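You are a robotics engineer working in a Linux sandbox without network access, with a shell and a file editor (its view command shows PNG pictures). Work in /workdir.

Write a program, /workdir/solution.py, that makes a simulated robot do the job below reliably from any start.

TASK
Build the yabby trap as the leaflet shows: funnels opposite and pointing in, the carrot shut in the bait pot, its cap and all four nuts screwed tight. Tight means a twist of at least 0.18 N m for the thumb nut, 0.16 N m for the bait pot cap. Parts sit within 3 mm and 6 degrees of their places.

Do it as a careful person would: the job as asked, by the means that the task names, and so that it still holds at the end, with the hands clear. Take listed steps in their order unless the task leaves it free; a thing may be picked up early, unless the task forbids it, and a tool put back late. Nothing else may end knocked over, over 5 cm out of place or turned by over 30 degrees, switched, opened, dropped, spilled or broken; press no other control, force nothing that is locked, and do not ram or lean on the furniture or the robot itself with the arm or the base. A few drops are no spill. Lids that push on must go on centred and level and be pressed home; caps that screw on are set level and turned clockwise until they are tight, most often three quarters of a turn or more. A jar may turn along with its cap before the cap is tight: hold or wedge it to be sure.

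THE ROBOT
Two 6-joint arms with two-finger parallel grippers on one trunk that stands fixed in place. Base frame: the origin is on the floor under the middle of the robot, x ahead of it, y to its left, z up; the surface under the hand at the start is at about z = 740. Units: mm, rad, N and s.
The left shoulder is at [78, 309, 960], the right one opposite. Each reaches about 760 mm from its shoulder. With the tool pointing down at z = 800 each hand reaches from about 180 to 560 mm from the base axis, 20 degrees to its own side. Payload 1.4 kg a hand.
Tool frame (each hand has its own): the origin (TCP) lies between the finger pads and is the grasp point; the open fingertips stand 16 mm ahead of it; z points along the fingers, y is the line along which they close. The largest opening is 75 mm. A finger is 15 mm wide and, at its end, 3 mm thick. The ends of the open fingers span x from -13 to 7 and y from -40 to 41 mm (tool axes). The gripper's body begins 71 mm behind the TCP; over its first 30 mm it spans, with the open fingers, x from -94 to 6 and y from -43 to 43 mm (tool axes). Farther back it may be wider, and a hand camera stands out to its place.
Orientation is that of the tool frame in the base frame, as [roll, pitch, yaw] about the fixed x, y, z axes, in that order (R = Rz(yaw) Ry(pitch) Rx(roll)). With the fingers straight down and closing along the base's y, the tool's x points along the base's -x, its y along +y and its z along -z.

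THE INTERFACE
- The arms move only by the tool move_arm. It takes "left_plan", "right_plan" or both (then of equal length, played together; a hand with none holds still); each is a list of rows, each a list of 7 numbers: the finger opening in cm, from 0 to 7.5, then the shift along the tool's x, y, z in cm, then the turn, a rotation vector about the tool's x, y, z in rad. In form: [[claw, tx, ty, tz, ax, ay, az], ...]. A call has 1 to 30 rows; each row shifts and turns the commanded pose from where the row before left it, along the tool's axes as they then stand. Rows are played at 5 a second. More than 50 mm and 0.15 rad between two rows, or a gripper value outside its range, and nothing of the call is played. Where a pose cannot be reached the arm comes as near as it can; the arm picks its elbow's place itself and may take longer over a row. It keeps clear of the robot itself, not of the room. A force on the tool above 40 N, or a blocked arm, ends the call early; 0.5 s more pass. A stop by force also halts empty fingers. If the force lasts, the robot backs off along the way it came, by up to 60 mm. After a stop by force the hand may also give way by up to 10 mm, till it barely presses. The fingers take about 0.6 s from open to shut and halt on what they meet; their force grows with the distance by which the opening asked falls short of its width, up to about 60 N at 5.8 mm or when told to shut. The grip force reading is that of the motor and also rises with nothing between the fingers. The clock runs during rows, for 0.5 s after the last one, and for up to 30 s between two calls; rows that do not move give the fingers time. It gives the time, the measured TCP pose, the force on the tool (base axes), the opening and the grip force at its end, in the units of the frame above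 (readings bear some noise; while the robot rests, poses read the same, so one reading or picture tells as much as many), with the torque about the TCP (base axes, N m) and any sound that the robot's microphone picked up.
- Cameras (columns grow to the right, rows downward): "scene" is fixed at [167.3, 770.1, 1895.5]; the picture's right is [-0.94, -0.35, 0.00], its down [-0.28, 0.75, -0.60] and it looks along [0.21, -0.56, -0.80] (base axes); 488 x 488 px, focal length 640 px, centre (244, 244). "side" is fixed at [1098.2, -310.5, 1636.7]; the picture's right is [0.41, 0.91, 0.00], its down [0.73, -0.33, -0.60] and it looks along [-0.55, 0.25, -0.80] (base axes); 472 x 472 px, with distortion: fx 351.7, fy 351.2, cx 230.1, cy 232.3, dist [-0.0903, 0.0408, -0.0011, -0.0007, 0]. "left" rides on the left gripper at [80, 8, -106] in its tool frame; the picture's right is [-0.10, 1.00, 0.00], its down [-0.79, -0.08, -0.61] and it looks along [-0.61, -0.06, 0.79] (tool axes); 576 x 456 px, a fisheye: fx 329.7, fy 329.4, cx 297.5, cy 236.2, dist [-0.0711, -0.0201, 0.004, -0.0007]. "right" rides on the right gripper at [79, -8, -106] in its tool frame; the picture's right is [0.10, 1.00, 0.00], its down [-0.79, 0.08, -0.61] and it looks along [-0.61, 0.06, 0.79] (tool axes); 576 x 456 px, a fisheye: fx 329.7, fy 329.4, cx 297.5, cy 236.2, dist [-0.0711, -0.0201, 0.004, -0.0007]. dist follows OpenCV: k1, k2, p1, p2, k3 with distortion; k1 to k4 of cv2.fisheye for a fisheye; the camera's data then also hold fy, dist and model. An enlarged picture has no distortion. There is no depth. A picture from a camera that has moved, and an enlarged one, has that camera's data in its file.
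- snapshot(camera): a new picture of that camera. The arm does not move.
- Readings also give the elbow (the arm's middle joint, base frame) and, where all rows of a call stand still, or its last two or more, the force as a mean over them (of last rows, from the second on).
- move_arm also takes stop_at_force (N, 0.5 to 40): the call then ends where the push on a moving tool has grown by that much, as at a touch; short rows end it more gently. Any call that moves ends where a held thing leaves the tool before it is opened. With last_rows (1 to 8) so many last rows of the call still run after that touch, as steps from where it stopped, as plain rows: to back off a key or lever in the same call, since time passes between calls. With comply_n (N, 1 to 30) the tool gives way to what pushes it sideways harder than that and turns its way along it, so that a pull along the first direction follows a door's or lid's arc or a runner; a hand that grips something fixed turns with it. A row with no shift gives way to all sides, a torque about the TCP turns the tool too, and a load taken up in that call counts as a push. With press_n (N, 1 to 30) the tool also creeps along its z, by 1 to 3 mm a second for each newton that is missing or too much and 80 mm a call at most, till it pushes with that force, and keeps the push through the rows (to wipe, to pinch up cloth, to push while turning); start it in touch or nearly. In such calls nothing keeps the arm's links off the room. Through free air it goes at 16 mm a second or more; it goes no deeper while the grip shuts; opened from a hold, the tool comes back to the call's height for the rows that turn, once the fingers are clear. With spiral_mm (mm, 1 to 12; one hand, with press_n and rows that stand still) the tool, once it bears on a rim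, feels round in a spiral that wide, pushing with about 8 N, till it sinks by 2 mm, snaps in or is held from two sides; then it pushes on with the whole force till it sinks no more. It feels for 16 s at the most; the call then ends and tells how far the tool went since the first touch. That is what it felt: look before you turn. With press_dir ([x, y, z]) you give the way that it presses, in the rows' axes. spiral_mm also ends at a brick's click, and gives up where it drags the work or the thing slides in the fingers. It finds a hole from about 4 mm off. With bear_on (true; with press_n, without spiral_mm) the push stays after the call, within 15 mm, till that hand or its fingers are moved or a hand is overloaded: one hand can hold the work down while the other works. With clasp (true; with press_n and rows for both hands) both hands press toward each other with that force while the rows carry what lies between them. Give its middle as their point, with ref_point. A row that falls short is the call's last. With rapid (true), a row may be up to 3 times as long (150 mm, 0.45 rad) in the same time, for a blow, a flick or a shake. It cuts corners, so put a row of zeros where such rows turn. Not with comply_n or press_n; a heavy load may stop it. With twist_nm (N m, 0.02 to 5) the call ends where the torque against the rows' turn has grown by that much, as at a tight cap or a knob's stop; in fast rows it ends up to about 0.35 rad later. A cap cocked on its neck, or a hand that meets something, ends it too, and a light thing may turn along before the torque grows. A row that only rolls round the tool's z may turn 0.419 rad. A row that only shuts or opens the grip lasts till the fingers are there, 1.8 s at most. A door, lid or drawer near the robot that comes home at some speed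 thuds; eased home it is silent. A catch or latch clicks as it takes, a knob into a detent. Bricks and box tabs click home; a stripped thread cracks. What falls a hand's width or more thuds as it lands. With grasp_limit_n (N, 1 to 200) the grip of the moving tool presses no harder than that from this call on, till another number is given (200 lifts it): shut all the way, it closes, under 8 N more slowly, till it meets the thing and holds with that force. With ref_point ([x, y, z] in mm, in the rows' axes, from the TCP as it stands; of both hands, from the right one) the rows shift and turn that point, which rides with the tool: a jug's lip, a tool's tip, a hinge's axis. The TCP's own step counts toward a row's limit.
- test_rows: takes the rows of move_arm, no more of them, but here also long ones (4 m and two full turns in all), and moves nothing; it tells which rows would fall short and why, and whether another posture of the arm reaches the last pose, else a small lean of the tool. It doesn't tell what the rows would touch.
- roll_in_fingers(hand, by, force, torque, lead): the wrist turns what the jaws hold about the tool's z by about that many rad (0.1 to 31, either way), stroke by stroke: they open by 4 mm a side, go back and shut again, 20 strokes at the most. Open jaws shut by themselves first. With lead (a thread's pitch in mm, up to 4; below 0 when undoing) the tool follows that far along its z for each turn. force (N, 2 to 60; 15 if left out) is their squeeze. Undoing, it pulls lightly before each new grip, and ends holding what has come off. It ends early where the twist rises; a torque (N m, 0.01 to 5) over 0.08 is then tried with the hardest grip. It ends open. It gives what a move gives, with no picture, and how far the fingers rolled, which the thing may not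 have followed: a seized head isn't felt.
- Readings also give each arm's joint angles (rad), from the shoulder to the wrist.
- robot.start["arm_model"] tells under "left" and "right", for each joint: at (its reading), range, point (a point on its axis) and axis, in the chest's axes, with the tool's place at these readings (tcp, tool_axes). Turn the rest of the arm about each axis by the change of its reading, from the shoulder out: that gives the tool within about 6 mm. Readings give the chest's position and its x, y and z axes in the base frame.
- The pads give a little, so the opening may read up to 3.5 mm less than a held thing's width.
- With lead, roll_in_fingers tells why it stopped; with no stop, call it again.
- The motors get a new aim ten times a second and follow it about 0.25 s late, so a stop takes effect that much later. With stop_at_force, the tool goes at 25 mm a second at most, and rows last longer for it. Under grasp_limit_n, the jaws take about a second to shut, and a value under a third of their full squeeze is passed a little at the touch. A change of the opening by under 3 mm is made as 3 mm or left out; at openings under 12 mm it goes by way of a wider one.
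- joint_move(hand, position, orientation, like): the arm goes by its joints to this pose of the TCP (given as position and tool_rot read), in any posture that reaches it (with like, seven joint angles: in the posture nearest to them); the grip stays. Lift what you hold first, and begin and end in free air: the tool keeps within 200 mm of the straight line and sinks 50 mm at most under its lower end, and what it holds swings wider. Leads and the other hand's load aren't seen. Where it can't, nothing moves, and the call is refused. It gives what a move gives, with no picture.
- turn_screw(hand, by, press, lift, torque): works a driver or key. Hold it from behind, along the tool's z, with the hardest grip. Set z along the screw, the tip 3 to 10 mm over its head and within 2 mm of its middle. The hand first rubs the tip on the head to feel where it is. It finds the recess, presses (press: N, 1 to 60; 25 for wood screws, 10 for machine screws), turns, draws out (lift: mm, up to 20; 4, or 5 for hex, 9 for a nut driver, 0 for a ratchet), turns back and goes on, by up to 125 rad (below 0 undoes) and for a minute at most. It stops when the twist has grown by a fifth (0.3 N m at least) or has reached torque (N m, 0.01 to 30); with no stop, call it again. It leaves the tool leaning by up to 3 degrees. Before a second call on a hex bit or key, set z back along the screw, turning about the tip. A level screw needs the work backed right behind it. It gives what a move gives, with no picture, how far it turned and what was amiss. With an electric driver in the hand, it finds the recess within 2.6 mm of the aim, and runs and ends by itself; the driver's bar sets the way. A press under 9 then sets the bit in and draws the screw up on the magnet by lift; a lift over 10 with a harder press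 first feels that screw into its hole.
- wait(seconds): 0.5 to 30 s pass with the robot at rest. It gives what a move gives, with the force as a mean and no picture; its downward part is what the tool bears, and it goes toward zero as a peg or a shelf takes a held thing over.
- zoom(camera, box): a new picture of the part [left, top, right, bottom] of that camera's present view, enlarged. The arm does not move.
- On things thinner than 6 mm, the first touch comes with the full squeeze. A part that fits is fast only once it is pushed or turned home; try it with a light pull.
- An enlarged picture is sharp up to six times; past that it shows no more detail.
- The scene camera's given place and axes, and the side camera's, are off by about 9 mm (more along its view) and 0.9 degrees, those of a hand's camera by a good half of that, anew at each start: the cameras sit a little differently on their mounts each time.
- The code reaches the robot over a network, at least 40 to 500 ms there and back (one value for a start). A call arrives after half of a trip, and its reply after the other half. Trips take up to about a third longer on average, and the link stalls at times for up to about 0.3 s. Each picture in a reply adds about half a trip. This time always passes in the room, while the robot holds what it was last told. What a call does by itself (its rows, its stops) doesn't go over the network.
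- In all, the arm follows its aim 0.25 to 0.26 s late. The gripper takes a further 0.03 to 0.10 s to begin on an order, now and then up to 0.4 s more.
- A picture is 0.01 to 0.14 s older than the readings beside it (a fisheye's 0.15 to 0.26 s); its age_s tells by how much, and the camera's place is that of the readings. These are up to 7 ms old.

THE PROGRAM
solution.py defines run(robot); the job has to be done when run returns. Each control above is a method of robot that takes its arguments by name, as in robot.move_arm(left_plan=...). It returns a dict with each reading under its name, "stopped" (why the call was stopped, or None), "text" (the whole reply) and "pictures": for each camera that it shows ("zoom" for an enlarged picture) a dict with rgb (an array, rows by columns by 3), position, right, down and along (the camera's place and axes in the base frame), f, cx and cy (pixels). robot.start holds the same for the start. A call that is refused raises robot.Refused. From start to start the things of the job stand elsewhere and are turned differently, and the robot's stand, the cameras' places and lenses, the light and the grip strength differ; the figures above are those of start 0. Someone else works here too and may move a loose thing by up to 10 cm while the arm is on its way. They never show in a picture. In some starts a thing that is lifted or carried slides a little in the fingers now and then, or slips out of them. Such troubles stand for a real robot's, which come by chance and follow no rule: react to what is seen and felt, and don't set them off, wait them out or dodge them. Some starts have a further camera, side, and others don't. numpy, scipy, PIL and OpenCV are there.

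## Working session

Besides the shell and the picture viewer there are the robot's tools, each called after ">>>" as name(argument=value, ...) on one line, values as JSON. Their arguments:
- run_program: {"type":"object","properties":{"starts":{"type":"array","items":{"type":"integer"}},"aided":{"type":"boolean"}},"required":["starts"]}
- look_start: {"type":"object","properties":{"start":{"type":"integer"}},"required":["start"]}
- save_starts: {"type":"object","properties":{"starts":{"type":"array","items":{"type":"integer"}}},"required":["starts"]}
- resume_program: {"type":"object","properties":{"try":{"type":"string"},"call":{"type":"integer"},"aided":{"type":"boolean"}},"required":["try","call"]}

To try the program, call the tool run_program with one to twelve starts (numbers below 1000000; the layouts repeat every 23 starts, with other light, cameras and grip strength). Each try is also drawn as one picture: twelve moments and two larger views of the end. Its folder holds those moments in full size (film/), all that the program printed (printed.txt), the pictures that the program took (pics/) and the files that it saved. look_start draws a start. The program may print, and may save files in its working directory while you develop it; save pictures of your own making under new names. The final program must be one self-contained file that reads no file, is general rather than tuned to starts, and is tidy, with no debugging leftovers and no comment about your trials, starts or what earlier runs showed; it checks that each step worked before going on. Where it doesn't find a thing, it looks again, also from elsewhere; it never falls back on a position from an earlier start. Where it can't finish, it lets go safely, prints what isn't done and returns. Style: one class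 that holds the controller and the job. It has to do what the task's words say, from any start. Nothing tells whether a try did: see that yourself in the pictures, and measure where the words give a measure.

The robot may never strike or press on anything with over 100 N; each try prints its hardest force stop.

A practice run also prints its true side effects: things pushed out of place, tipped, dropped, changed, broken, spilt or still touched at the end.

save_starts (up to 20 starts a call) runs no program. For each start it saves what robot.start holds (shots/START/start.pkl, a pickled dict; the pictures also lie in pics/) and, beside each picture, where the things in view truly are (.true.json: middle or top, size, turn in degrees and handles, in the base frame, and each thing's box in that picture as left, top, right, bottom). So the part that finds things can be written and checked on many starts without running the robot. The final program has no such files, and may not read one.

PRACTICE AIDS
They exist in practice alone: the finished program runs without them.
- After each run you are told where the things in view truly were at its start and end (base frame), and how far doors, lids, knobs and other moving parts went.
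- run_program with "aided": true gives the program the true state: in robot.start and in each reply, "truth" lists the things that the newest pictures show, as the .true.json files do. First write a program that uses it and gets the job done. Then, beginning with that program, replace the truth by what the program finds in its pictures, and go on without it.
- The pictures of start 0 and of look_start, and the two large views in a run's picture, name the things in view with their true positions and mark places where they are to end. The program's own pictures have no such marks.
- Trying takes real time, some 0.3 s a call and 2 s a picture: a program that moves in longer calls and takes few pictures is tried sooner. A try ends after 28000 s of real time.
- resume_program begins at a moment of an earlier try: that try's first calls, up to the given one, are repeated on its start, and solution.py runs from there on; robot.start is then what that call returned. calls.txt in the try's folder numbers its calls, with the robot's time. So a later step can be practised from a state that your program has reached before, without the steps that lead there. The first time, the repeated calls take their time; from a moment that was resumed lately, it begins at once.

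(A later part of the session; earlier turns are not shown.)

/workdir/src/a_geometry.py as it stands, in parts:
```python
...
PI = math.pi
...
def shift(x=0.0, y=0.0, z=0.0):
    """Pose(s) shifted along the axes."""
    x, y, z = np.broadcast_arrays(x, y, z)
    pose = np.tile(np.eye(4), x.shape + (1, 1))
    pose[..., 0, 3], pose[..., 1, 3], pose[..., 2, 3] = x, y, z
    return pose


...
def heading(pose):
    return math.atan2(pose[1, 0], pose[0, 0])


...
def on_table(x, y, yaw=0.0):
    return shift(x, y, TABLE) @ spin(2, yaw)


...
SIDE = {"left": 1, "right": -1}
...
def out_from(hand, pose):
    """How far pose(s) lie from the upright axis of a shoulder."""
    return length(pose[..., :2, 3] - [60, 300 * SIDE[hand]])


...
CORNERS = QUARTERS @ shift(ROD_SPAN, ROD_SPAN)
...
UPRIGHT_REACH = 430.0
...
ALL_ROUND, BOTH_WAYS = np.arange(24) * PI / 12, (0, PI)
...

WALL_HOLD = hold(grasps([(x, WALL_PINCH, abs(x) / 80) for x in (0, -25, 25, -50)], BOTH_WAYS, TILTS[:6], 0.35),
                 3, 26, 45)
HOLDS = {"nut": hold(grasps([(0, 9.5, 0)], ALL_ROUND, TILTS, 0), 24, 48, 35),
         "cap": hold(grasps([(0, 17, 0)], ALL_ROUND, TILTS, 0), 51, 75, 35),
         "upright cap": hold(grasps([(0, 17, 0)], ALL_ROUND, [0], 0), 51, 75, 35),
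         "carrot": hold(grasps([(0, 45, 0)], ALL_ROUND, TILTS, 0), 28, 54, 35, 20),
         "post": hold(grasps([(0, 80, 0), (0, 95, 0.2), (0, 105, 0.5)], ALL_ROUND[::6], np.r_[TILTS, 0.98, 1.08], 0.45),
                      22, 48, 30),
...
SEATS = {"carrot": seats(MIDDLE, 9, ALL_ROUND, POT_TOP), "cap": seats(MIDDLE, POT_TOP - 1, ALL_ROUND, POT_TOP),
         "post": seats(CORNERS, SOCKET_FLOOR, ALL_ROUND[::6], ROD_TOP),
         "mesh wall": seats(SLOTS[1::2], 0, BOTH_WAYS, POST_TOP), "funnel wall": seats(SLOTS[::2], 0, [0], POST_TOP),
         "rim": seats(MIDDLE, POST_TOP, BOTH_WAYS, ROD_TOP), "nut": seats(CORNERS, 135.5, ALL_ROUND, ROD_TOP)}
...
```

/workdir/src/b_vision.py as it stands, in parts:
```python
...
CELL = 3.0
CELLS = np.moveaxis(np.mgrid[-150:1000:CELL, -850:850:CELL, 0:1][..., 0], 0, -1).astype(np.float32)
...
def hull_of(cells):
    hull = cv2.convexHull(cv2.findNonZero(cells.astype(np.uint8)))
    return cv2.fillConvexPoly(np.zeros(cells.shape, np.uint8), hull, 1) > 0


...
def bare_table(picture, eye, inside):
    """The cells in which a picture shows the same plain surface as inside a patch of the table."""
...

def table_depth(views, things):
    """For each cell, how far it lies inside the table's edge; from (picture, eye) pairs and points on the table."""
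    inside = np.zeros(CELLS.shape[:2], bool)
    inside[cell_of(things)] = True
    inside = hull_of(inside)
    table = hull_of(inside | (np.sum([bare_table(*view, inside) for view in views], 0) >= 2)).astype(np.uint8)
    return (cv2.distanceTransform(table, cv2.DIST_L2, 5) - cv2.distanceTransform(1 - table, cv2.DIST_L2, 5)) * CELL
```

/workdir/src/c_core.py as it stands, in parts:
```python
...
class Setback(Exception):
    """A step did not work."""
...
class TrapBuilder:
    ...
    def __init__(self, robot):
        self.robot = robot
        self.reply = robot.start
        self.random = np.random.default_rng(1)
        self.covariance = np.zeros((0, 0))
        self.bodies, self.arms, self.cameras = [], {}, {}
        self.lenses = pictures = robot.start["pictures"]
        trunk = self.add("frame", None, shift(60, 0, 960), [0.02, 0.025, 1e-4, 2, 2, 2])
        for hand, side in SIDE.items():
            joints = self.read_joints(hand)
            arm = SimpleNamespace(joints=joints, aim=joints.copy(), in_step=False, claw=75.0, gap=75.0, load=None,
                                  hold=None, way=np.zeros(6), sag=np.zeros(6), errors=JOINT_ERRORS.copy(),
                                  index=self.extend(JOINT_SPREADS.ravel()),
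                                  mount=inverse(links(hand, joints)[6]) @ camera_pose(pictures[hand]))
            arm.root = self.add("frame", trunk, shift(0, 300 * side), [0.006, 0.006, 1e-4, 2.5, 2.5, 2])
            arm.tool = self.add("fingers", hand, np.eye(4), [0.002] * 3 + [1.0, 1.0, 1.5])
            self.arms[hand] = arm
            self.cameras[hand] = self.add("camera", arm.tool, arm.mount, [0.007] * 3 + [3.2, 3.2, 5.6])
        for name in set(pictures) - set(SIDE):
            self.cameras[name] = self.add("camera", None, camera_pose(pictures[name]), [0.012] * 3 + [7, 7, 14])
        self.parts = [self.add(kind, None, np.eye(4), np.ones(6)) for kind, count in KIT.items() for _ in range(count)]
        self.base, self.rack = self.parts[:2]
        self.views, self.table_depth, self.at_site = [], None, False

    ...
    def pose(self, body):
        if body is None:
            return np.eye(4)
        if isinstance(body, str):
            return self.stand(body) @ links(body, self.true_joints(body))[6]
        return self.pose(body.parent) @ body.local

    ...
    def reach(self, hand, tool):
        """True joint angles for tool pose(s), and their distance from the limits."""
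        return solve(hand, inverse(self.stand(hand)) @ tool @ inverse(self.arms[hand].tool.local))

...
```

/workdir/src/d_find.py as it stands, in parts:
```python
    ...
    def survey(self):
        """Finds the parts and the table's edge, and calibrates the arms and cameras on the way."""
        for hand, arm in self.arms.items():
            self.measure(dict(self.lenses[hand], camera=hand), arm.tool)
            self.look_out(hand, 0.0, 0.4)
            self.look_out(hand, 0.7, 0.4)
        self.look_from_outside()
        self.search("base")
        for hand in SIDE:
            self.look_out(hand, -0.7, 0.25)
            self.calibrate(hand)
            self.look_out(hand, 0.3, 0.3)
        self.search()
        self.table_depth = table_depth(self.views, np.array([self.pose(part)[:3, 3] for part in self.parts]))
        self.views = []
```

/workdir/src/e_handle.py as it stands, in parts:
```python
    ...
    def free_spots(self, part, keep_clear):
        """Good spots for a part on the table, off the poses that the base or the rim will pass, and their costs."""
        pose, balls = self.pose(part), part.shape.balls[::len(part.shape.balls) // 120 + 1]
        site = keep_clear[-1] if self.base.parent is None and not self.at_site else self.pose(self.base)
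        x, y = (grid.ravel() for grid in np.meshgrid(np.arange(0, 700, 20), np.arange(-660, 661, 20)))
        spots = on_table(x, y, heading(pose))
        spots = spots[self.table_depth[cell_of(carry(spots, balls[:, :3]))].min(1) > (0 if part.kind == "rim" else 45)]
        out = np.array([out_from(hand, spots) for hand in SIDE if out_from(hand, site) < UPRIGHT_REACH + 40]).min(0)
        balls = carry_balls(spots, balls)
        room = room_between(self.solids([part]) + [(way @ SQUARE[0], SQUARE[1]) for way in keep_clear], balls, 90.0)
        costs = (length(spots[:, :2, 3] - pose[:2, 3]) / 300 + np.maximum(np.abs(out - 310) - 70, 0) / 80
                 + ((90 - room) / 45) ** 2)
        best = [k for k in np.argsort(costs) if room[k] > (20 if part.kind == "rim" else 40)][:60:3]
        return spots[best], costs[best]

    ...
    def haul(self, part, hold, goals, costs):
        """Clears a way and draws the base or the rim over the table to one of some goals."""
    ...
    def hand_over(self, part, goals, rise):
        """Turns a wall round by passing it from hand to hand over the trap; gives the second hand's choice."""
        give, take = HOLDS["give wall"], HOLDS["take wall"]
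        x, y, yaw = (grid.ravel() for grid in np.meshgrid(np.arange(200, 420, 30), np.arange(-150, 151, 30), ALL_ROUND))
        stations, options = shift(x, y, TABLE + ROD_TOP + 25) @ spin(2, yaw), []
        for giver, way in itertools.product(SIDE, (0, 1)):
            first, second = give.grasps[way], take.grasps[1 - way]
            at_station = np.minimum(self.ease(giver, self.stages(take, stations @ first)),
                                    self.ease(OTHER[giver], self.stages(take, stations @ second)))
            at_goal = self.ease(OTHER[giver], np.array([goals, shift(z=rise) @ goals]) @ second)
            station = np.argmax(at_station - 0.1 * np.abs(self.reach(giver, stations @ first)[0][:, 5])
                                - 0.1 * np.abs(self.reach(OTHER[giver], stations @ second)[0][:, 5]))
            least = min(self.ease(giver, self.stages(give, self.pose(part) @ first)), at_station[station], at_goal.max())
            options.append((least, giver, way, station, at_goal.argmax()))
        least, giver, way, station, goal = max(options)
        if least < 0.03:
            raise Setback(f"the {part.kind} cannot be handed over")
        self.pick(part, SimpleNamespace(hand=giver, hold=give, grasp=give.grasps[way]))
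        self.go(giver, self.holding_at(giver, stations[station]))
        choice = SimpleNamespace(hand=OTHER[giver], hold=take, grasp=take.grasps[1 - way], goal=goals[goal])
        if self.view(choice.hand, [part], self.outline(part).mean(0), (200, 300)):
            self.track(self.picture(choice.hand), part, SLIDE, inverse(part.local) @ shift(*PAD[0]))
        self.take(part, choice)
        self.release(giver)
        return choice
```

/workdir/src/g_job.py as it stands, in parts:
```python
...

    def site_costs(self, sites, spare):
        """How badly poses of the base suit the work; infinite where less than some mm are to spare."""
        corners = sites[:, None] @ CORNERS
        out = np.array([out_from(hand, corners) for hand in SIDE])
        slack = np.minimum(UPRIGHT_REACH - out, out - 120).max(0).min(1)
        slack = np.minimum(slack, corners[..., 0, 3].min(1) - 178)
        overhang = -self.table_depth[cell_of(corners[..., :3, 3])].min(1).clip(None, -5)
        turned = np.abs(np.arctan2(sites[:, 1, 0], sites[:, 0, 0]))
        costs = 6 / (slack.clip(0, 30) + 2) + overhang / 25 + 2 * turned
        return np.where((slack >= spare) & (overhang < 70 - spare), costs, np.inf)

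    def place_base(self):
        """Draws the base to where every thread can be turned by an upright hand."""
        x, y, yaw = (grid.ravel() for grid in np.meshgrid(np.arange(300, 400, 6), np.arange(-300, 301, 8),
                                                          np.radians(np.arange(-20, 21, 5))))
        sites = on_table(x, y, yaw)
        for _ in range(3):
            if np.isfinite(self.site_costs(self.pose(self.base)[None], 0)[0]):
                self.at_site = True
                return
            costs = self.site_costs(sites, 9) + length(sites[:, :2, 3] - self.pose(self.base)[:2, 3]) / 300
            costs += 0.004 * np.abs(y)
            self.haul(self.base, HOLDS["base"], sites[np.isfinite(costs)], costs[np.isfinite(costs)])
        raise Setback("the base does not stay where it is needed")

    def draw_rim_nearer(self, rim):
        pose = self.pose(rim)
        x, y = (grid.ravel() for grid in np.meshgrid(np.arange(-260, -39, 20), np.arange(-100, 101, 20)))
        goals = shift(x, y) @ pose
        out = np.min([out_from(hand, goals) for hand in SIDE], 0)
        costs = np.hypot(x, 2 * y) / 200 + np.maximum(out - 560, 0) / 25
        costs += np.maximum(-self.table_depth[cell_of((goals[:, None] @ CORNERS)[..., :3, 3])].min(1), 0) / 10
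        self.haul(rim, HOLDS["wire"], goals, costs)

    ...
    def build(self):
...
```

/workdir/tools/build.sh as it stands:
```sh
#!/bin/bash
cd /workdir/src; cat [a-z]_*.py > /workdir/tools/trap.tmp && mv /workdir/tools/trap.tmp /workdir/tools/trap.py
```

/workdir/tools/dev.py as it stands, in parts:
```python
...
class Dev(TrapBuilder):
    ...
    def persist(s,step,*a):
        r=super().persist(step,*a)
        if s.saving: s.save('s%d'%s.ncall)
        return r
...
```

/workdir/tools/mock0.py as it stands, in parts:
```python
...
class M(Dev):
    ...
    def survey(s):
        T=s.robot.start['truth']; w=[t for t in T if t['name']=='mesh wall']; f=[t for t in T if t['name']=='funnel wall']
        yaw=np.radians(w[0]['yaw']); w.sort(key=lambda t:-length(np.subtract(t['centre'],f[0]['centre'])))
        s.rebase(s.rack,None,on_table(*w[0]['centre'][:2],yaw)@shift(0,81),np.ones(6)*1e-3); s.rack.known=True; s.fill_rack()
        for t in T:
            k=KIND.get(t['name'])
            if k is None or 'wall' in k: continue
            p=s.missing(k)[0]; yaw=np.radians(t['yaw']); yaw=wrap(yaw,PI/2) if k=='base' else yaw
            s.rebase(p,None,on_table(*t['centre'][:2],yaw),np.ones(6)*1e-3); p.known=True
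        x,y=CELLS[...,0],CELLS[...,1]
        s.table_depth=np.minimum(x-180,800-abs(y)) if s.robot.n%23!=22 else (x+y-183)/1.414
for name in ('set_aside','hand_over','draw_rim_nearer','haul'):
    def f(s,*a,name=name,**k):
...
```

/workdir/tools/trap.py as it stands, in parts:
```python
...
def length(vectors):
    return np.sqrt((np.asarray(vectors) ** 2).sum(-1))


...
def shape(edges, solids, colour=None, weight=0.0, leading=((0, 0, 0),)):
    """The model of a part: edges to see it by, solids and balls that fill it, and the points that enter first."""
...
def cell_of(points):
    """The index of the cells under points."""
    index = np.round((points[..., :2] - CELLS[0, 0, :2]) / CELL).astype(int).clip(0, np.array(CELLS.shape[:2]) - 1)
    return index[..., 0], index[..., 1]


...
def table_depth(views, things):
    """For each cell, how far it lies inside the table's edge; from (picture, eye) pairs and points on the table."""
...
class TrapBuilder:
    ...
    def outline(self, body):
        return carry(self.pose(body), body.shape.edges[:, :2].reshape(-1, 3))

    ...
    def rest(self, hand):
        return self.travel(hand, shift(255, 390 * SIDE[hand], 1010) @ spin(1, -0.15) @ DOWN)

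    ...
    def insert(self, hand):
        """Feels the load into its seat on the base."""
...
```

```bash
cd /workdir; python3 - <<'EOF'
p='/workdir/src/g_job.py'; s=open(p).read()
a=s.index('    def site_costs'); b=s.index('    def draw_rim_nearer')
s=s[:a]+'''    def site_costs(self, sites, spare):
        """How badly poses of the base suit the work; infinite where they leave less than some mm to spare."""
        corners, funnels = sites[:, None] @ CORNERS, SEATS["funnel wall"]
        walls = shift(z=funnels.rise) @ sites[:, None] @ funnels.places[:, 0]
        slack = np.min([UPRIGHT_REACH - np.min([out_from(hand, corners) for hand in SIDE], 0).max(1),
                        corners[..., 0, 3].min(1) - 178,
                        100 * self.reach("left", walls[:, :1] @ WALL_HOLD.grasps)[1].max(1) - 12,
                        100 * self.reach("right", walls[:, 1:] @ HOLDS["take wall"].grasps)[1].max(1) - 8], 0)
        overhang = np.maximum(-self.table_depth[cell_of(corners[..., :3, 3])].min(1), 0)
        return np.where((slack >= spare) & (overhang < 70 - spare), 12 / (slack.clip(0) + 2) + overhang / 25, np.inf)

    def place_base(self):
        """Draws the base to where an upright hand can turn every thread and the walls can be put in."""
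        x, y, yaw = np.mgrid[300:331:5, -78:79:6, -0.2:0.21:0.04].reshape(3, -1)
        sites = on_table(x, y, yaw)
        for _ in range(3):
            if np.isfinite(self.site_costs(self.pose(self.base)[None], 0)[0]):
                return
            costs = self.site_costs(sites, 6) + np.abs(yaw)
            self.haul(self.base, HOLDS["base"], sites[np.isfinite(costs)], costs[np.isfinite(costs)])
        raise Setback("the base does not stay where it is needed")

'''+s[b:]
s=s.replace('''        x, y = (grid.ravel() for grid in np.meshgrid(np.arange(-260, -39, 20), np.arange(-100, 101, 20)))
''','''        x, y = np.mgrid[-260:-39:20, -100:101:20].reshape(2, -1)
''')
open(p,'w').write(s)
p='/workdir/src/e_handle.py'; s=open(p).read()
s=s.replace('''        site = keep_clear[-1] if self.base.parent is None and not self.at_site else self.pose(self.base)
        x, y = (grid.ravel() for grid in np.meshgrid(np.arange(0, 700, 20), np.arange(-660, 661, 20)))
        spots = on_table(x, y, heading(pose))
''','''        spots = on_table(*np.mgrid[0:700:20, -660:661:20].reshape(2, -1), heading(pose))
''')
s=s.replace("out = np.array([out_from(hand, spots) for hand in SIDE if out_from(hand, site) < UPRIGHT_REACH + 40]).min(0)","out = np.min([out_from(hand, spots) for hand in SIDE], 0)")
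s=s.replace("x, y, yaw = (grid.ravel() for grid in np.meshgrid(np.arange(200, 420, 30), np.arange(-150, 151, 30), ALL_ROUND))","x, y, yaw = np.mgrid[200:420:30, -150:151:30, 0:2 * PI:PI / 12].reshape(3, -1)")
open(p,'w').write(s)
p='/workdir/src/c_core.py'; s=open(p).read()
s=s.replace("self.views, self.table_depth, self.at_site = [], None, False","self.views, self.table_depth = [], None")
open(p,'w').write(s)
p='/workdir/src/a_geometry.py'; s=open(p).read()
s=s.replace("for x in (0, -25, 25, -50)], BOTH_WAYS","for x in (0, -25, 25, -50, -70)], BOTH_WAYS")
open(p,'w').write(s)
EOF
cat > tools/mockall.sh <<'EOF'
#!/bin/bash
cd /workdir; tools/build.sh; export OMP_NUM_THREADS=1 OPENBLAS_NUM_THREADS=1
python3 tools/mock0.py 0 1 2 3 4 5 6 7 8 9 10 > /tmp/ma.txt 2>&1 &  python3 tools/mock0.py 11 12 13 14 15 16 17 18 19 20 21 22 > /tmp/mb.txt 2>&1; wait
cat /tmp/ma.txt /tmp/mb.txt | uniq | grep -v "hand_over funnel.*P(200 30\|trap is built\|draw_rim" | sed 's/ 740 y/ y/; s/ t0)//; s/set_aside//; s/ -> P(/>/; s/calls.*//' | tr -s ' \n' ' ' | sed 's/LAYOUT/\n/g'
EOF
chmod +x tools/mockall.sh; tools/mockall.sh
```

```text
 0 nut@361,4>280 200 y-133 haul base@588,-44>305 -30 y0 
 1 cap@382,-145>360 -300 y-112 nut@329,-18>300 280 y48 nut@318,119>300 380 y113 haul base@571,102>300 36 y-0 
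 2 nut@368,-115>300 -380 y61 haul base@610,52>310 6 y0 
 3 nut@320,-119>320 -240 y-8 nut@314,-5>320 -360 y-151 haul base@423,211>305 -12 y0 cap@650,-304>440 -300 y5 
 4 nut@343,-131>320 -260 y-29 haul base@606,-49>305 -30 y0 nut@457,-523>360 -520 y138 haul rim@771,-362>591 -442 y-178 
 5 nut@354,-55>420 -240 y-114 nut@420,-136>400 -340 y14 haul base@602,49>310 12 y0 
 6 nut@334,-155>300 -220 y-2 nut@417,-84>420 -220 y80 haul base@583,15>310 -0 y0 
 7 nut@379,56>320 280 y-134 haul base@573,49>305 24 y0 
 8 cap@329,-63>280 -420 y15 nut@405,-93>420 -200 y-9 haul base@570,112>310 0 y-0 
 9 nut@277,-70>260 -200 y116 nut@338,207>260 440 y92 nut@361,-115>420 -380 y-164 haul base@500,213>310 6 y-5 
 10 nut@365,7>300 240 y-67 haul base@573,-42>310 -0 y0 
 11 nut@436,88>280 280 y17 nut@406,-118>420 -320 y97 nut@370,-7>280 -180 y-115 haul base@638,105>305 30 y-0 
 12 nut@334,70>320 260 y134 nut@382,-42>300 -300 y-102 haul base@595,47>305 18 y-0 
 13 haul base@625,-40>310 -0 y0 nut@608,-228>360 -280 y-92 nut@529,-419>380 -440 y44 haul rim@787,-336>607 -396 y-175 
 14 nut@330,79>280 240 y179 nut@330,-112>320 -220 y32 haul base@598,34>305 18 y0 
 15 nut@372,76>280 240 y-34 nut@333,3>300 -220 y24 haul base@577,19>310 -0 y0 
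 16 cap@370,-159>340 -260 y-85 nut@334,80>340 220 y10 nut@418,-22>420 -360 y1 haul base@623,-22>310 -6 y0 
 17 nut@396,50>300 240 y-160 nut@442,-32>420 -220 y144 haul base@623,7>310 -0 y0 
 18 nut@382,121>300 260 y137 haul base@574,14>305 24 y0 
 19 haul rim@767,-253>607 -173 y-5 
 20 nut@351,115>300 260 y-77 nut@374,-53>300 -260 y-100 haul base@571,62>310 0 y-0 
 21 cap@410,-21>300 280 y92 nut@380,-143>280 -220 y-147 nut@300,-89>280 -400 y-40 haul base@620,104>310 0 y0 
 22 rim@592,165>560 -200 y-31 carrot@391,-82>560 120 y93 nut@279,213>400 660 y-79 nut@273,121>560 200 y95 nut@476,44>520 40 y28 nut@247,161>480 600 y159 haul base@411,402>315 24 y-2 cap@665,-51>360 260 y126 
```

```bash
cd /workdir; python3 - <<'EOF'
p='/workdir/src/b_vision.py'; s=open(p).read()
a=s.index('def table_depth')
s=s[:a]+'''def table_depth(views, things):
    """For each cell, how far it lies inside the table's working area; from (picture, eye) pairs and the things' places.

    The area ends at the table's edge and behind the things, where the leaflet stands.
    """
    inside = np.zeros(CELLS.shape[:2], bool)
    inside[cell_of(things)] = True
    inside = hull_of(inside)
    bare = np.sum([bare_table(*view, inside) for view in views], 0) >= 2
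    near = np.min([length(CELLS[..., :2] - [60, 300 * side]) for side in SIDE.values()], 0) < 430
    table = (hull_of(inside | bare) & hull_of(inside | near)).astype(np.uint8)
    return (cv2.distanceTransform(table, cv2.DIST_L2, 5) - cv2.distanceTransform(1 - table, cv2.DIST_L2, 5)) * CELL
'''
open(p,'w').write(s)
p='/workdir/src/d_find.py'; s=open(p).read()
s=s.replace("self.table_depth = table_depth(self.views, np.array([self.pose(part)[:3, 3] for part in self.parts]))","self.table_depth = table_depth(self.views, np.vstack([self.outline(part) for part in self.parts]))")
open(p,'w').write(s)
p='/workdir/tools/mock0.py'; s=open(p).read()
s=s.replace('''        s.table_depth=np.minimum(x-180,800-abs(y)) if s.robot.n%23!=22 else (x+y-183)/1.414
''','''        trap.bare_table=lambda *a:(np.minimum(x-180,800-abs(y)) if s.robot.n%23!=22 else (x+y-183)/1.414)>0
        s.table_depth=table_depth([(0,0)]*2,np.vstack([s.outline(p) for p in s.parts]))
''')
open(p,'w').write(s)
EOF
tools/build.sh; python3 tools/mock0.py 22 3
cat > solution.py <<'EOF'
import sys; sys.path.insert(0,'/workdir/tools')
from dev import *
def run(robot):
    s=Dev(robot)
    s.persist(s.survey)
    s.persist(s.place_base)
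    for k in ('carrot','cap'): s.persist(s.mount,k)
    for h in SIDE: s.rest(h)
    print(s.ncall, s.reply['time'])
EOF
```

```text
LAYOUT 22
   set_aside rim@592,165 -> P(592 165 740 y-48 t0) False
   set_aside carrot@391,-82 -> P(460 -200 740 y47 t0) 
   set_aside rim@592,165 -> P(592 165 740 y-48 t0) False
   set_aside nut@279,213 -> P(540 -120 740 y-125 t0) 
   set_aside rim@592,165 -> P(592 165 740 y-48 t0) False
   set_aside nut@273,121 -> P(520 -240 740 y72 t0) 
   set_aside rim@592,165 -> P(592 165 740 y-48 t0) False
   set_aside nut@476,44 -> P(520 -40 740 y5 t0) 
   set_aside rim@592,165 -> P(592 165 740 y-48 t0) False
   set_aside nut@247,161 -> P(247 161 740 y159 t0) False
Setback: the base cannot be drawn nearer.
   set_aside rim@592,165 -> P(592 165 740 y-48 t0) False
   set_aside nut@247,161 -> P(247 161 740 y159 t0) False
Setback: the base cannot be drawn nearer.
   set_aside rim@592,165 -> P(592 165 740 y-48 t0) False
   set_aside nut@247,161 -> P(247 161 740 y159 t0) False
Setback: the base cannot be drawn nearer.
   set_aside rim@592,165 -> P(592 165 740 y-48 t0) False
   set_aside nut@247,161 -> P(247 161 740 y159 t0) False
Setback: the base cannot be drawn nearer.
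   set_aside rim@592,165 -> P(592 165 740 y-48 t0) False
   set_aside nut@247,161 -> P(247 161 740 y159 t0) False
Setback: the base cannot be drawn nearer.
   set_aside rim@592,165 -> P(592 165 740 y-48 t0) False
   set_aside nut@247,161 -> P(247 161 740 y159 t0) False
Setback: the base cannot be drawn nearer.
Stopped because the base cannot be drawn nearer. Not done: rim, cap, carrot, nut, nut, nut, nut, post, post, post, post, mesh wall, mesh wall, funnel wall, funnel wall.
  calls 60 sim 73 cpu 6
LAYOUT 3
   set_aside nut@320,-119 -> P(320 -240 740 y-8 t0) 
   set_aside nut@314,-5 -> P(320 -360 740 y-151 t0) 
   haul base@423,211 -> P(305 -12 740 y0 t0) 
   set_aside cap@650,-304 -> P(440 -300 740 y5 t0) 
   hand_over funnel wall@511,546 -> P(200 30 907 y-75 t0) 
The trap is built.
  calls 522 sim 714 cpu 12
```

>>> run_program(starts=[230,231,235,241])

```text
start 230: the program ran to its end; ended at 273 s after 145 calls; force stops 0; side effects: none; picture: runs/030_start230/film.png
truly, at the start (base frame, mm): yabby trap base middle [588.0, -44.0, 811.0], turned -91.0 degrees; corner post middle [363.0, 331.0, 796.0], turned -104.0 degrees; mesh wall middle [550.0, 136.0, 800.0], turned 4.0 degrees; corner post middle [613.0, 405.0, 796.0], turned -123.0 degrees; mesh wall middle [546.0, 190.0, 800.0], turned 4.0 degrees; corner post middle [481.0, 392.0, 796.0], turned -119.0 degrees; funnel wall middle [541.0, 253.0, 800.0], turned 4.0 degrees; corner post middle [535.0, 365.0, 796.0], turned -114.0 degrees; funnel wall middle [537.0, 307.0, 800.0], turned 4.0 degrees; carrot chunk middle [399.0, -448.0, 764.0], turned 129.0 degrees; top rim middle [716.0, -431.0, 764.0], turned -1.0 degrees; thumb nut middle [566.0, -226.0, 746.0], turned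 -148.0 degrees; thumb nut middle [497.0, -278.0, 746.0], turned -42.0 degrees; thumb nut middle [361.0, 4.0, 746.0], turned -156.0 degrees; thumb nut middle [508.0, -442.0, 746.0], turned -153.0 degrees; bait pot cap middle [364.0, -307.0, 752.0], turned -96.0 degrees
truly, at the end (base frame, mm): yabby trap base middle [307.0, -28.0, 811.0], turned -92.0 degrees; corner post middle [363.0, 331.0, 796.0], turned -104.0 degrees; mesh wall middle [550.0, 136.0, 800.0], turned 4.0 degrees; corner post middle [613.0, 405.0, 796.0], turned -123.0 degrees; mesh wall middle [546.0, 190.0, 800.0], turned 4.0 degrees; corner post middle [481.0, 392.0, 796.0], turned -119.0 degrees; funnel wall middle [541.0, 253.0, 800.0], turned 4.0 degrees; corner post middle [535.0, 365.0, 796.0], turned -114.0 degrees; funnel wall middle [537.0, 307.0, 800.0], turned 4.0 degrees; carrot chunk middle [305.0, -30.0, 771.0], turned -171.0 degrees; top rim middle [716.0, -431.0, 764.0], turned -1.0 degrees; thumb nut middle [566.0, -226.0, 746.0], turned -148.0 degrees; thumb nut middle [497.0, -278.0, 746.0], turned -42.0 degrees; thumb nut middle [283.0, 197.0, 746.0], turned -133.0 degrees; thumb nut middle [508.0, -442.0, 746.0], turned -153.0 degrees; bait pot cap middle [307.0, -28.0, 791.0], turned -108.0 degrees
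145 272.5

start 231: the program crashed; ended at 342 s after 222 calls; force stops 21, the hardest at 50 N; side effects: yt base is still touched; picture: runs/030_start231/film.png
truly, at the start (base frame, mm): yabby trap base middle [571.0, 102.0, 811.0], turned -82.0 degrees; corner post middle [348.0, 592.0, 796.0], turned -88.0 degrees; mesh wall middle [502.0, 292.0, 800.0], turned 3.0 degrees; corner post middle [309.0, 486.0, 796.0], turned -111.0 degrees; mesh wall middle [500.0, 346.0, 800.0], turned 3.0 degrees; corner post middle [482.0, 614.0, 796.0], turned -59.0 degrees; funnel wall middle [497.0, 409.0, 800.0], turned 3.0 degrees; corner post middle [510.0, 537.0, 796.0], turned -80.0 degrees; funnel wall middle [494.0, 463.0, 800.0], turned 3.0 degrees; carrot chunk middle [639.0, -403.0, 764.0], turned -81.0 degrees; top rim middle [585.0, -208.0, 764.0], turned -81.0 degrees; thumb nut middle [310.0, -175.0, 746.0], turned -104.0 degrees; thumb nut middle [558.0, -501.0, 746.0], turned 53.0 degrees; thumb nut middle [329.0, -18.0, 746.0], turned 48.0 degrees; thumb nut middle [318.0, 119.0, 746.0], turned 136.0 degrees; bait pot cap middle [382.0, -145.0, 752.0], turned -89.0 degrees
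truly, at the end (base frame, mm): yabby trap base middle [330.0, -195.0, 822.0], turned -139.0 degrees; corner post middle [348.0, 592.0, 796.0], turned -88.0 degrees; mesh wall middle [502.0, 292.0, 800.0], turned 3.0 degrees; corner post middle [309.0, 486.0, 796.0], turned -111.0 degrees; mesh wall middle [500.0, 346.0, 800.0], turned 3.0 degrees; corner post middle [482.0, 614.0, 796.0], turned -59.0 degrees; funnel wall middle [497.0, 409.0, 800.0], turned 3.0 degrees; corner post middle [510.0, 537.0, 796.0], turned -80.0 degrees; funnel wall middle [494.0, 463.0, 800.0], turned 3.0 degrees; carrot chunk middle [328.0, -195.0, 783.0], turned -46.0 degrees; top rim middle [657.0, -278.0, 764.0], turned -66.0 degrees; thumb nut middle [313.0, -176.0, 747.0], turned -109.0 degrees; thumb nut middle [558.0, -501.0, 746.0], turned 53.0 degrees; thumb nut middle [382.0, -419.0, 746.0], turned 2.0 degrees; thumb nut middle [300.0, 301.0, 746.0], turned 113.0 degrees; bait pot cap middle [288.0, -381.0, 752.0], turned -107.0 degrees
Setback: the cap is not where it was.
Setback: the cap was missed by the fingers.
Setback: the cap was missed by the fingers.
Setback: the cap is not where it was.
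Setback: the cap is not where it was.
Setback: the cap is not where it was.
Traceback (most recent call last):
  File "solution.py", line 7, in run
    for k in ('carrot','cap'): s.persist(s.mount,k)
                               ~~~~~~~~~^^^^^^^^^^^
  File "/workdir/tools/dev.py", line 71, in persist
    r=super().persist(step,*a)
  File "/workdir/tools/trap.py", line 1914, in persist
    raise last
  File "/workdir/tools/trap.py", line 1910, in persist
    return step(*arguments)
  File "/workdir/tools/dev.py", line 94, in method
    try: r=getattr(super(Dev,s),name)(*a,**k)
           ~~~~~~~~~~~~~~~~~~~~~~~~~~^^^^^^^^
  File "/workdir/tools/trap.py", line 1874, in mount
    part = under_way[0] if under_way else self.fetch(kind)
                                          ~~~~~~~~~~^^^^^^
  File "/workdir/tools/dev.py", line 94, in method
    try: r=getattr(super(Dev,s),name)(*a,**k)
           ~~~~~~~~~~~~~~~~~~~~~~~~~~^^^^^^^^
  File "/workdir/tools/trap.py", line 1854, in fetch
    self.pick(part, choice)
    ~~~~~~~~~^^^^^^^^^^^^^^
  File "/workdir/tools/trap.py", line 1479, in pick
    self.take(part, choice)
    ~~~~~~~~~^^^^^^^^^^^^^^
  File "/workdir/tools/dev.py", line 94, in method
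    try: r=getattr(super(Dev,s),name)(*a,**k)
           ~~~~~~~~~~~~~~~~~~~~~~~~~~^^^^^^^^
  File "/workdir/tools/trap.py", line 1465, in take
    raise self.lose(part, "is not where it was")
trap.Setback: the cap is not where it was

start 235: the program ran to its end; ended at 272 s after 175 calls; force stops 0; side effects: none; picture: runs/030_start235/film.png
truly, at the start (base frame, mm): yabby trap base middle [602.0, 49.0, 811.0], turned -96.0 degrees; corner post middle [605.0, 546.0, 796.0], turned -99.0 degrees; mesh wall middle [485.0, 238.0, 800.0], turned 1.0 degrees; corner post middle [452.0, 489.0, 796.0], turned -122.0 degrees; mesh wall middle [484.0, 292.0, 800.0], turned 1.0 degrees; corner post middle [675.0, 458.0, 796.0], turned -99.0 degrees; funnel wall middle [482.0, 355.0, 800.0], turned 1.0 degrees; corner post middle [665.0, 374.0, 796.0], turned -88.0 degrees; funnel wall middle [481.0, 409.0, 800.0], turned 1.0 degrees; carrot chunk middle [407.0, -459.0, 764.0], turned -143.0 degrees; top rim middle [632.0, -261.0, 764.0], turned -99.0 degrees; thumb nut middle [354.0, -55.0, 746.0], turned -68.0 degrees; thumb nut middle [275.0, -283.0, 746.0], turned 133.0 degrees; thumb nut middle [328.0, -266.0, 746.0], turned -25.0 degrees; thumb nut middle [420.0, -136.0, 746.0], turned 14.0 degrees; bait pot cap middle [550.0, -496.0, 752.0], turned 33.0 degrees
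truly, at the end (base frame, mm): yabby trap base middle [306.0, 17.0, 811.0], turned -94.0 degrees; corner post middle [605.0, 546.0, 796.0], turned -99.0 degrees; mesh wall middle [485.0, 238.0, 800.0], turned 1.0 degrees; corner post middle [452.0, 489.0, 796.0], turned -122.0 degrees; mesh wall middle [484.0, 292.0, 800.0], turned 1.0 degrees; corner post middle [675.0, 458.0, 796.0], turned -99.0 degrees; funnel wall middle [482.0, 355.0, 800.0], turned 1.0 degrees; corner post middle [665.0, 374.0, 796.0], turned -88.0 degrees; funnel wall middle [481.0, 409.0, 800.0], turned 1.0 degrees; carrot chunk middle [306.0, 16.0, 771.0], turned -73.0 degrees; top rim middle [580.0, -340.0, 764.0], turned -99.0 degrees; thumb nut middle [296.0, -184.0, 746.0], turned -91.0 degrees; thumb nut middle [275.0, -283.0, 746.0], turned 133.0 degrees; thumb nut middle [328.0, -266.0, 746.0], turned -25.0 degrees; thumb nut middle [415.0, -205.0, 746.0], turned 47.0 degrees; bait pot cap middle [306.0, 17.0, 791.0], turned -147.0 degrees
175 271.8

start 241: the program crashed; ended at 145 s after 94 calls; force stops 0; side effects: yt nut0 is still touched; picture: runs/030_start241/film.png
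truly, at the start (base frame, mm): yabby trap base middle [638.0, 105.0, 811.0], turned -87.0 degrees; corner post middle [407.0, 534.0, 796.0], turned -88.0 degrees; mesh wall middle [472.0, 279.0, 800.0], turned -3.0 degrees; corner post middle [488.0, 553.0, 796.0], turned -84.0 degrees; mesh wall middle [475.0, 333.0, 800.0], turned -3.0 degrees; corner post middle [636.0, 560.0, 796.0], turned -110.0 degrees; funnel wall middle [478.0, 396.0, 800.0], turned -3.0 degrees; corner post middle [486.0, 501.0, 796.0], turned -91.0 degrees; funnel wall middle [481.0, 450.0, 800.0], turned -3.0 degrees; carrot chunk middle [382.0, -206.0, 764.0], turned 148.0 degrees; top rim middle [664.0, -214.0, 764.0], turned -93.0 degrees; thumb nut middle [436.0, 88.0, 746.0], turned 17.0 degrees; thumb nut middle [281.0, -305.0, 746.0], turned 141.0 degrees; thumb nut middle [406.0, -118.0, 746.0], turned 120.0 degrees; thumb nut middle [370.0, -7.0, 746.0], turned -115.0 degrees; bait pot cap middle [456.0, -192.0, 752.0], turned -9.0 degrees
truly, at the end (base frame, mm): yabby trap base middle [638.0, 105.0, 811.0], turned -87.0 degrees; corner post middle [407.0, 534.0, 796.0], turned -88.0 degrees; mesh wall middle [472.0, 279.0, 800.0], turned -3.0 degrees; corner post middle [488.0, 553.0, 796.0], turned -84.0 degrees; mesh wall middle [475.0, 333.0, 800.0], turned -3.0 degrees; corner post middle [636.0, 560.0, 796.0], turned -110.0 degrees; funnel wall middle [478.0, 396.0, 800.0], turned -3.0 degrees; corner post middle [486.0, 501.0, 796.0], turned -91.0 degrees; funnel wall middle [481.0, 450.0, 800.0], turned -3.0 degrees; carrot chunk middle [382.0, -206.0, 764.0], turned 148.0 degrees; top rim middle [664.0, -214.0, 764.0], turned -93.0 degrees; thumb nut middle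 [437.0, 87.0, 784.0], turned 8.0 degrees; thumb nut middle [281.0, -305.0, 746.0], turned 141.0 degrees; thumb nut middle [406.0, -118.0, 746.0], turned 120.0 degrees; thumb nut middle [370.0, -7.0, 746.0], turned -115.0 degrees; bait pot cap middle [456.0, -192.0, 752.0], turned -9.0 degrees
Setback: the left arm found no way.
Setback: the nut is not where it was.
Setback: the nut is not where it was.
Setback: the nut is not where it was.
Setback: the nut is not where it was.
Setback: the nut is not where it was.
Traceback (most recent call last):
  File "solution.py", line 6, in run
    s.persist(s.place_base)
    ~~~~~~~~~^^^^^^^^^^^^^^
  File "/workdir/tools/dev.py", line 71, in persist
    r=super().persist(step,*a)
  File "/workdir/tools/trap.py", line 1914, in persist
    raise last
  File "/workdir/tools/trap.py", line 1910, in persist
    return step(*arguments)
  File "/workdir/tools/dev.py", line 94, in method
    try: r=getattr(super(Dev,s),name)(*a,**k)
           ~~~~~~~~~~~~~~~~~~~~~~~~~~^^^^^^^^
  File "/workdir/tools/trap.py", line 1828, in place_base
    self.haul(self.base, HOLDS["base"], sites[np.isfinite(costs)], costs[np.isfinite(costs)])
    ~~~~~~~~~^^^^^^^^^^^^^^^^^^^^^^^^^^^^^^^^^^^^^^^^^^^^^^^^^^^^^^^^^^^^^^^^^^^^^^^^^^^^^^^^
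  File "/workdir/tools/dev.py", line 94, in method
    try: r=getattr(super(Dev,s),name)(*a,**k)
           ~~~~~~~~~~~~~~~~~~~~~~~~~~^^^^^^^^
  File "/workdir/tools/trap.py", line 1572, in haul
    if not blockers or not any(self.set_aside(blocker, poses) for blocker in blockers):
                           ~~~^^^^^^^^^^^^^^^^^^^^^^^^^^^^^^^^^^^^^^^^^^^^^^^^^^^^^^^^
  File "/workdir/tools/trap.py", line 1572, in <genexpr>
    if not blockers or not any(self.set_aside(blocker, poses) for blocker in blockers):
                               ~~~~~~~~~~~~~~^^^^^^^^^^^^^^^^
  File "/workdir/tools/dev.py", line 94, in method
    try: r=getattr(super(Dev,s),name)(*a,**k)
           ~~~~~~~~~~~~~~~~~~~~~~~~~~^^^^^^^^
  File "/workdir/tools/trap.py", line 1537, in set_aside
    self.pick(part, choice)
    ~~~~~~~~~^^^^^^^^^^^^^^
  File "/workdir/tools/trap.py", line 1479, in pick
    self.take(part, choice)
    ~~~~~~~~~^^^^^^^^^^^^^^
  File "/workdir/tools/dev.py", line 94, in method
    try: r=getattr(super(Dev,s),name)(*a,**k)
           ~~~~~~~~~~~~~~~~~~~~~~~~~~^^^^^^^^
  File "/workdir/tools/trap.py", line 1465, in take
    raise self.lose(part, "is not where it was")
trap.Setback: the nut is not where it was
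```

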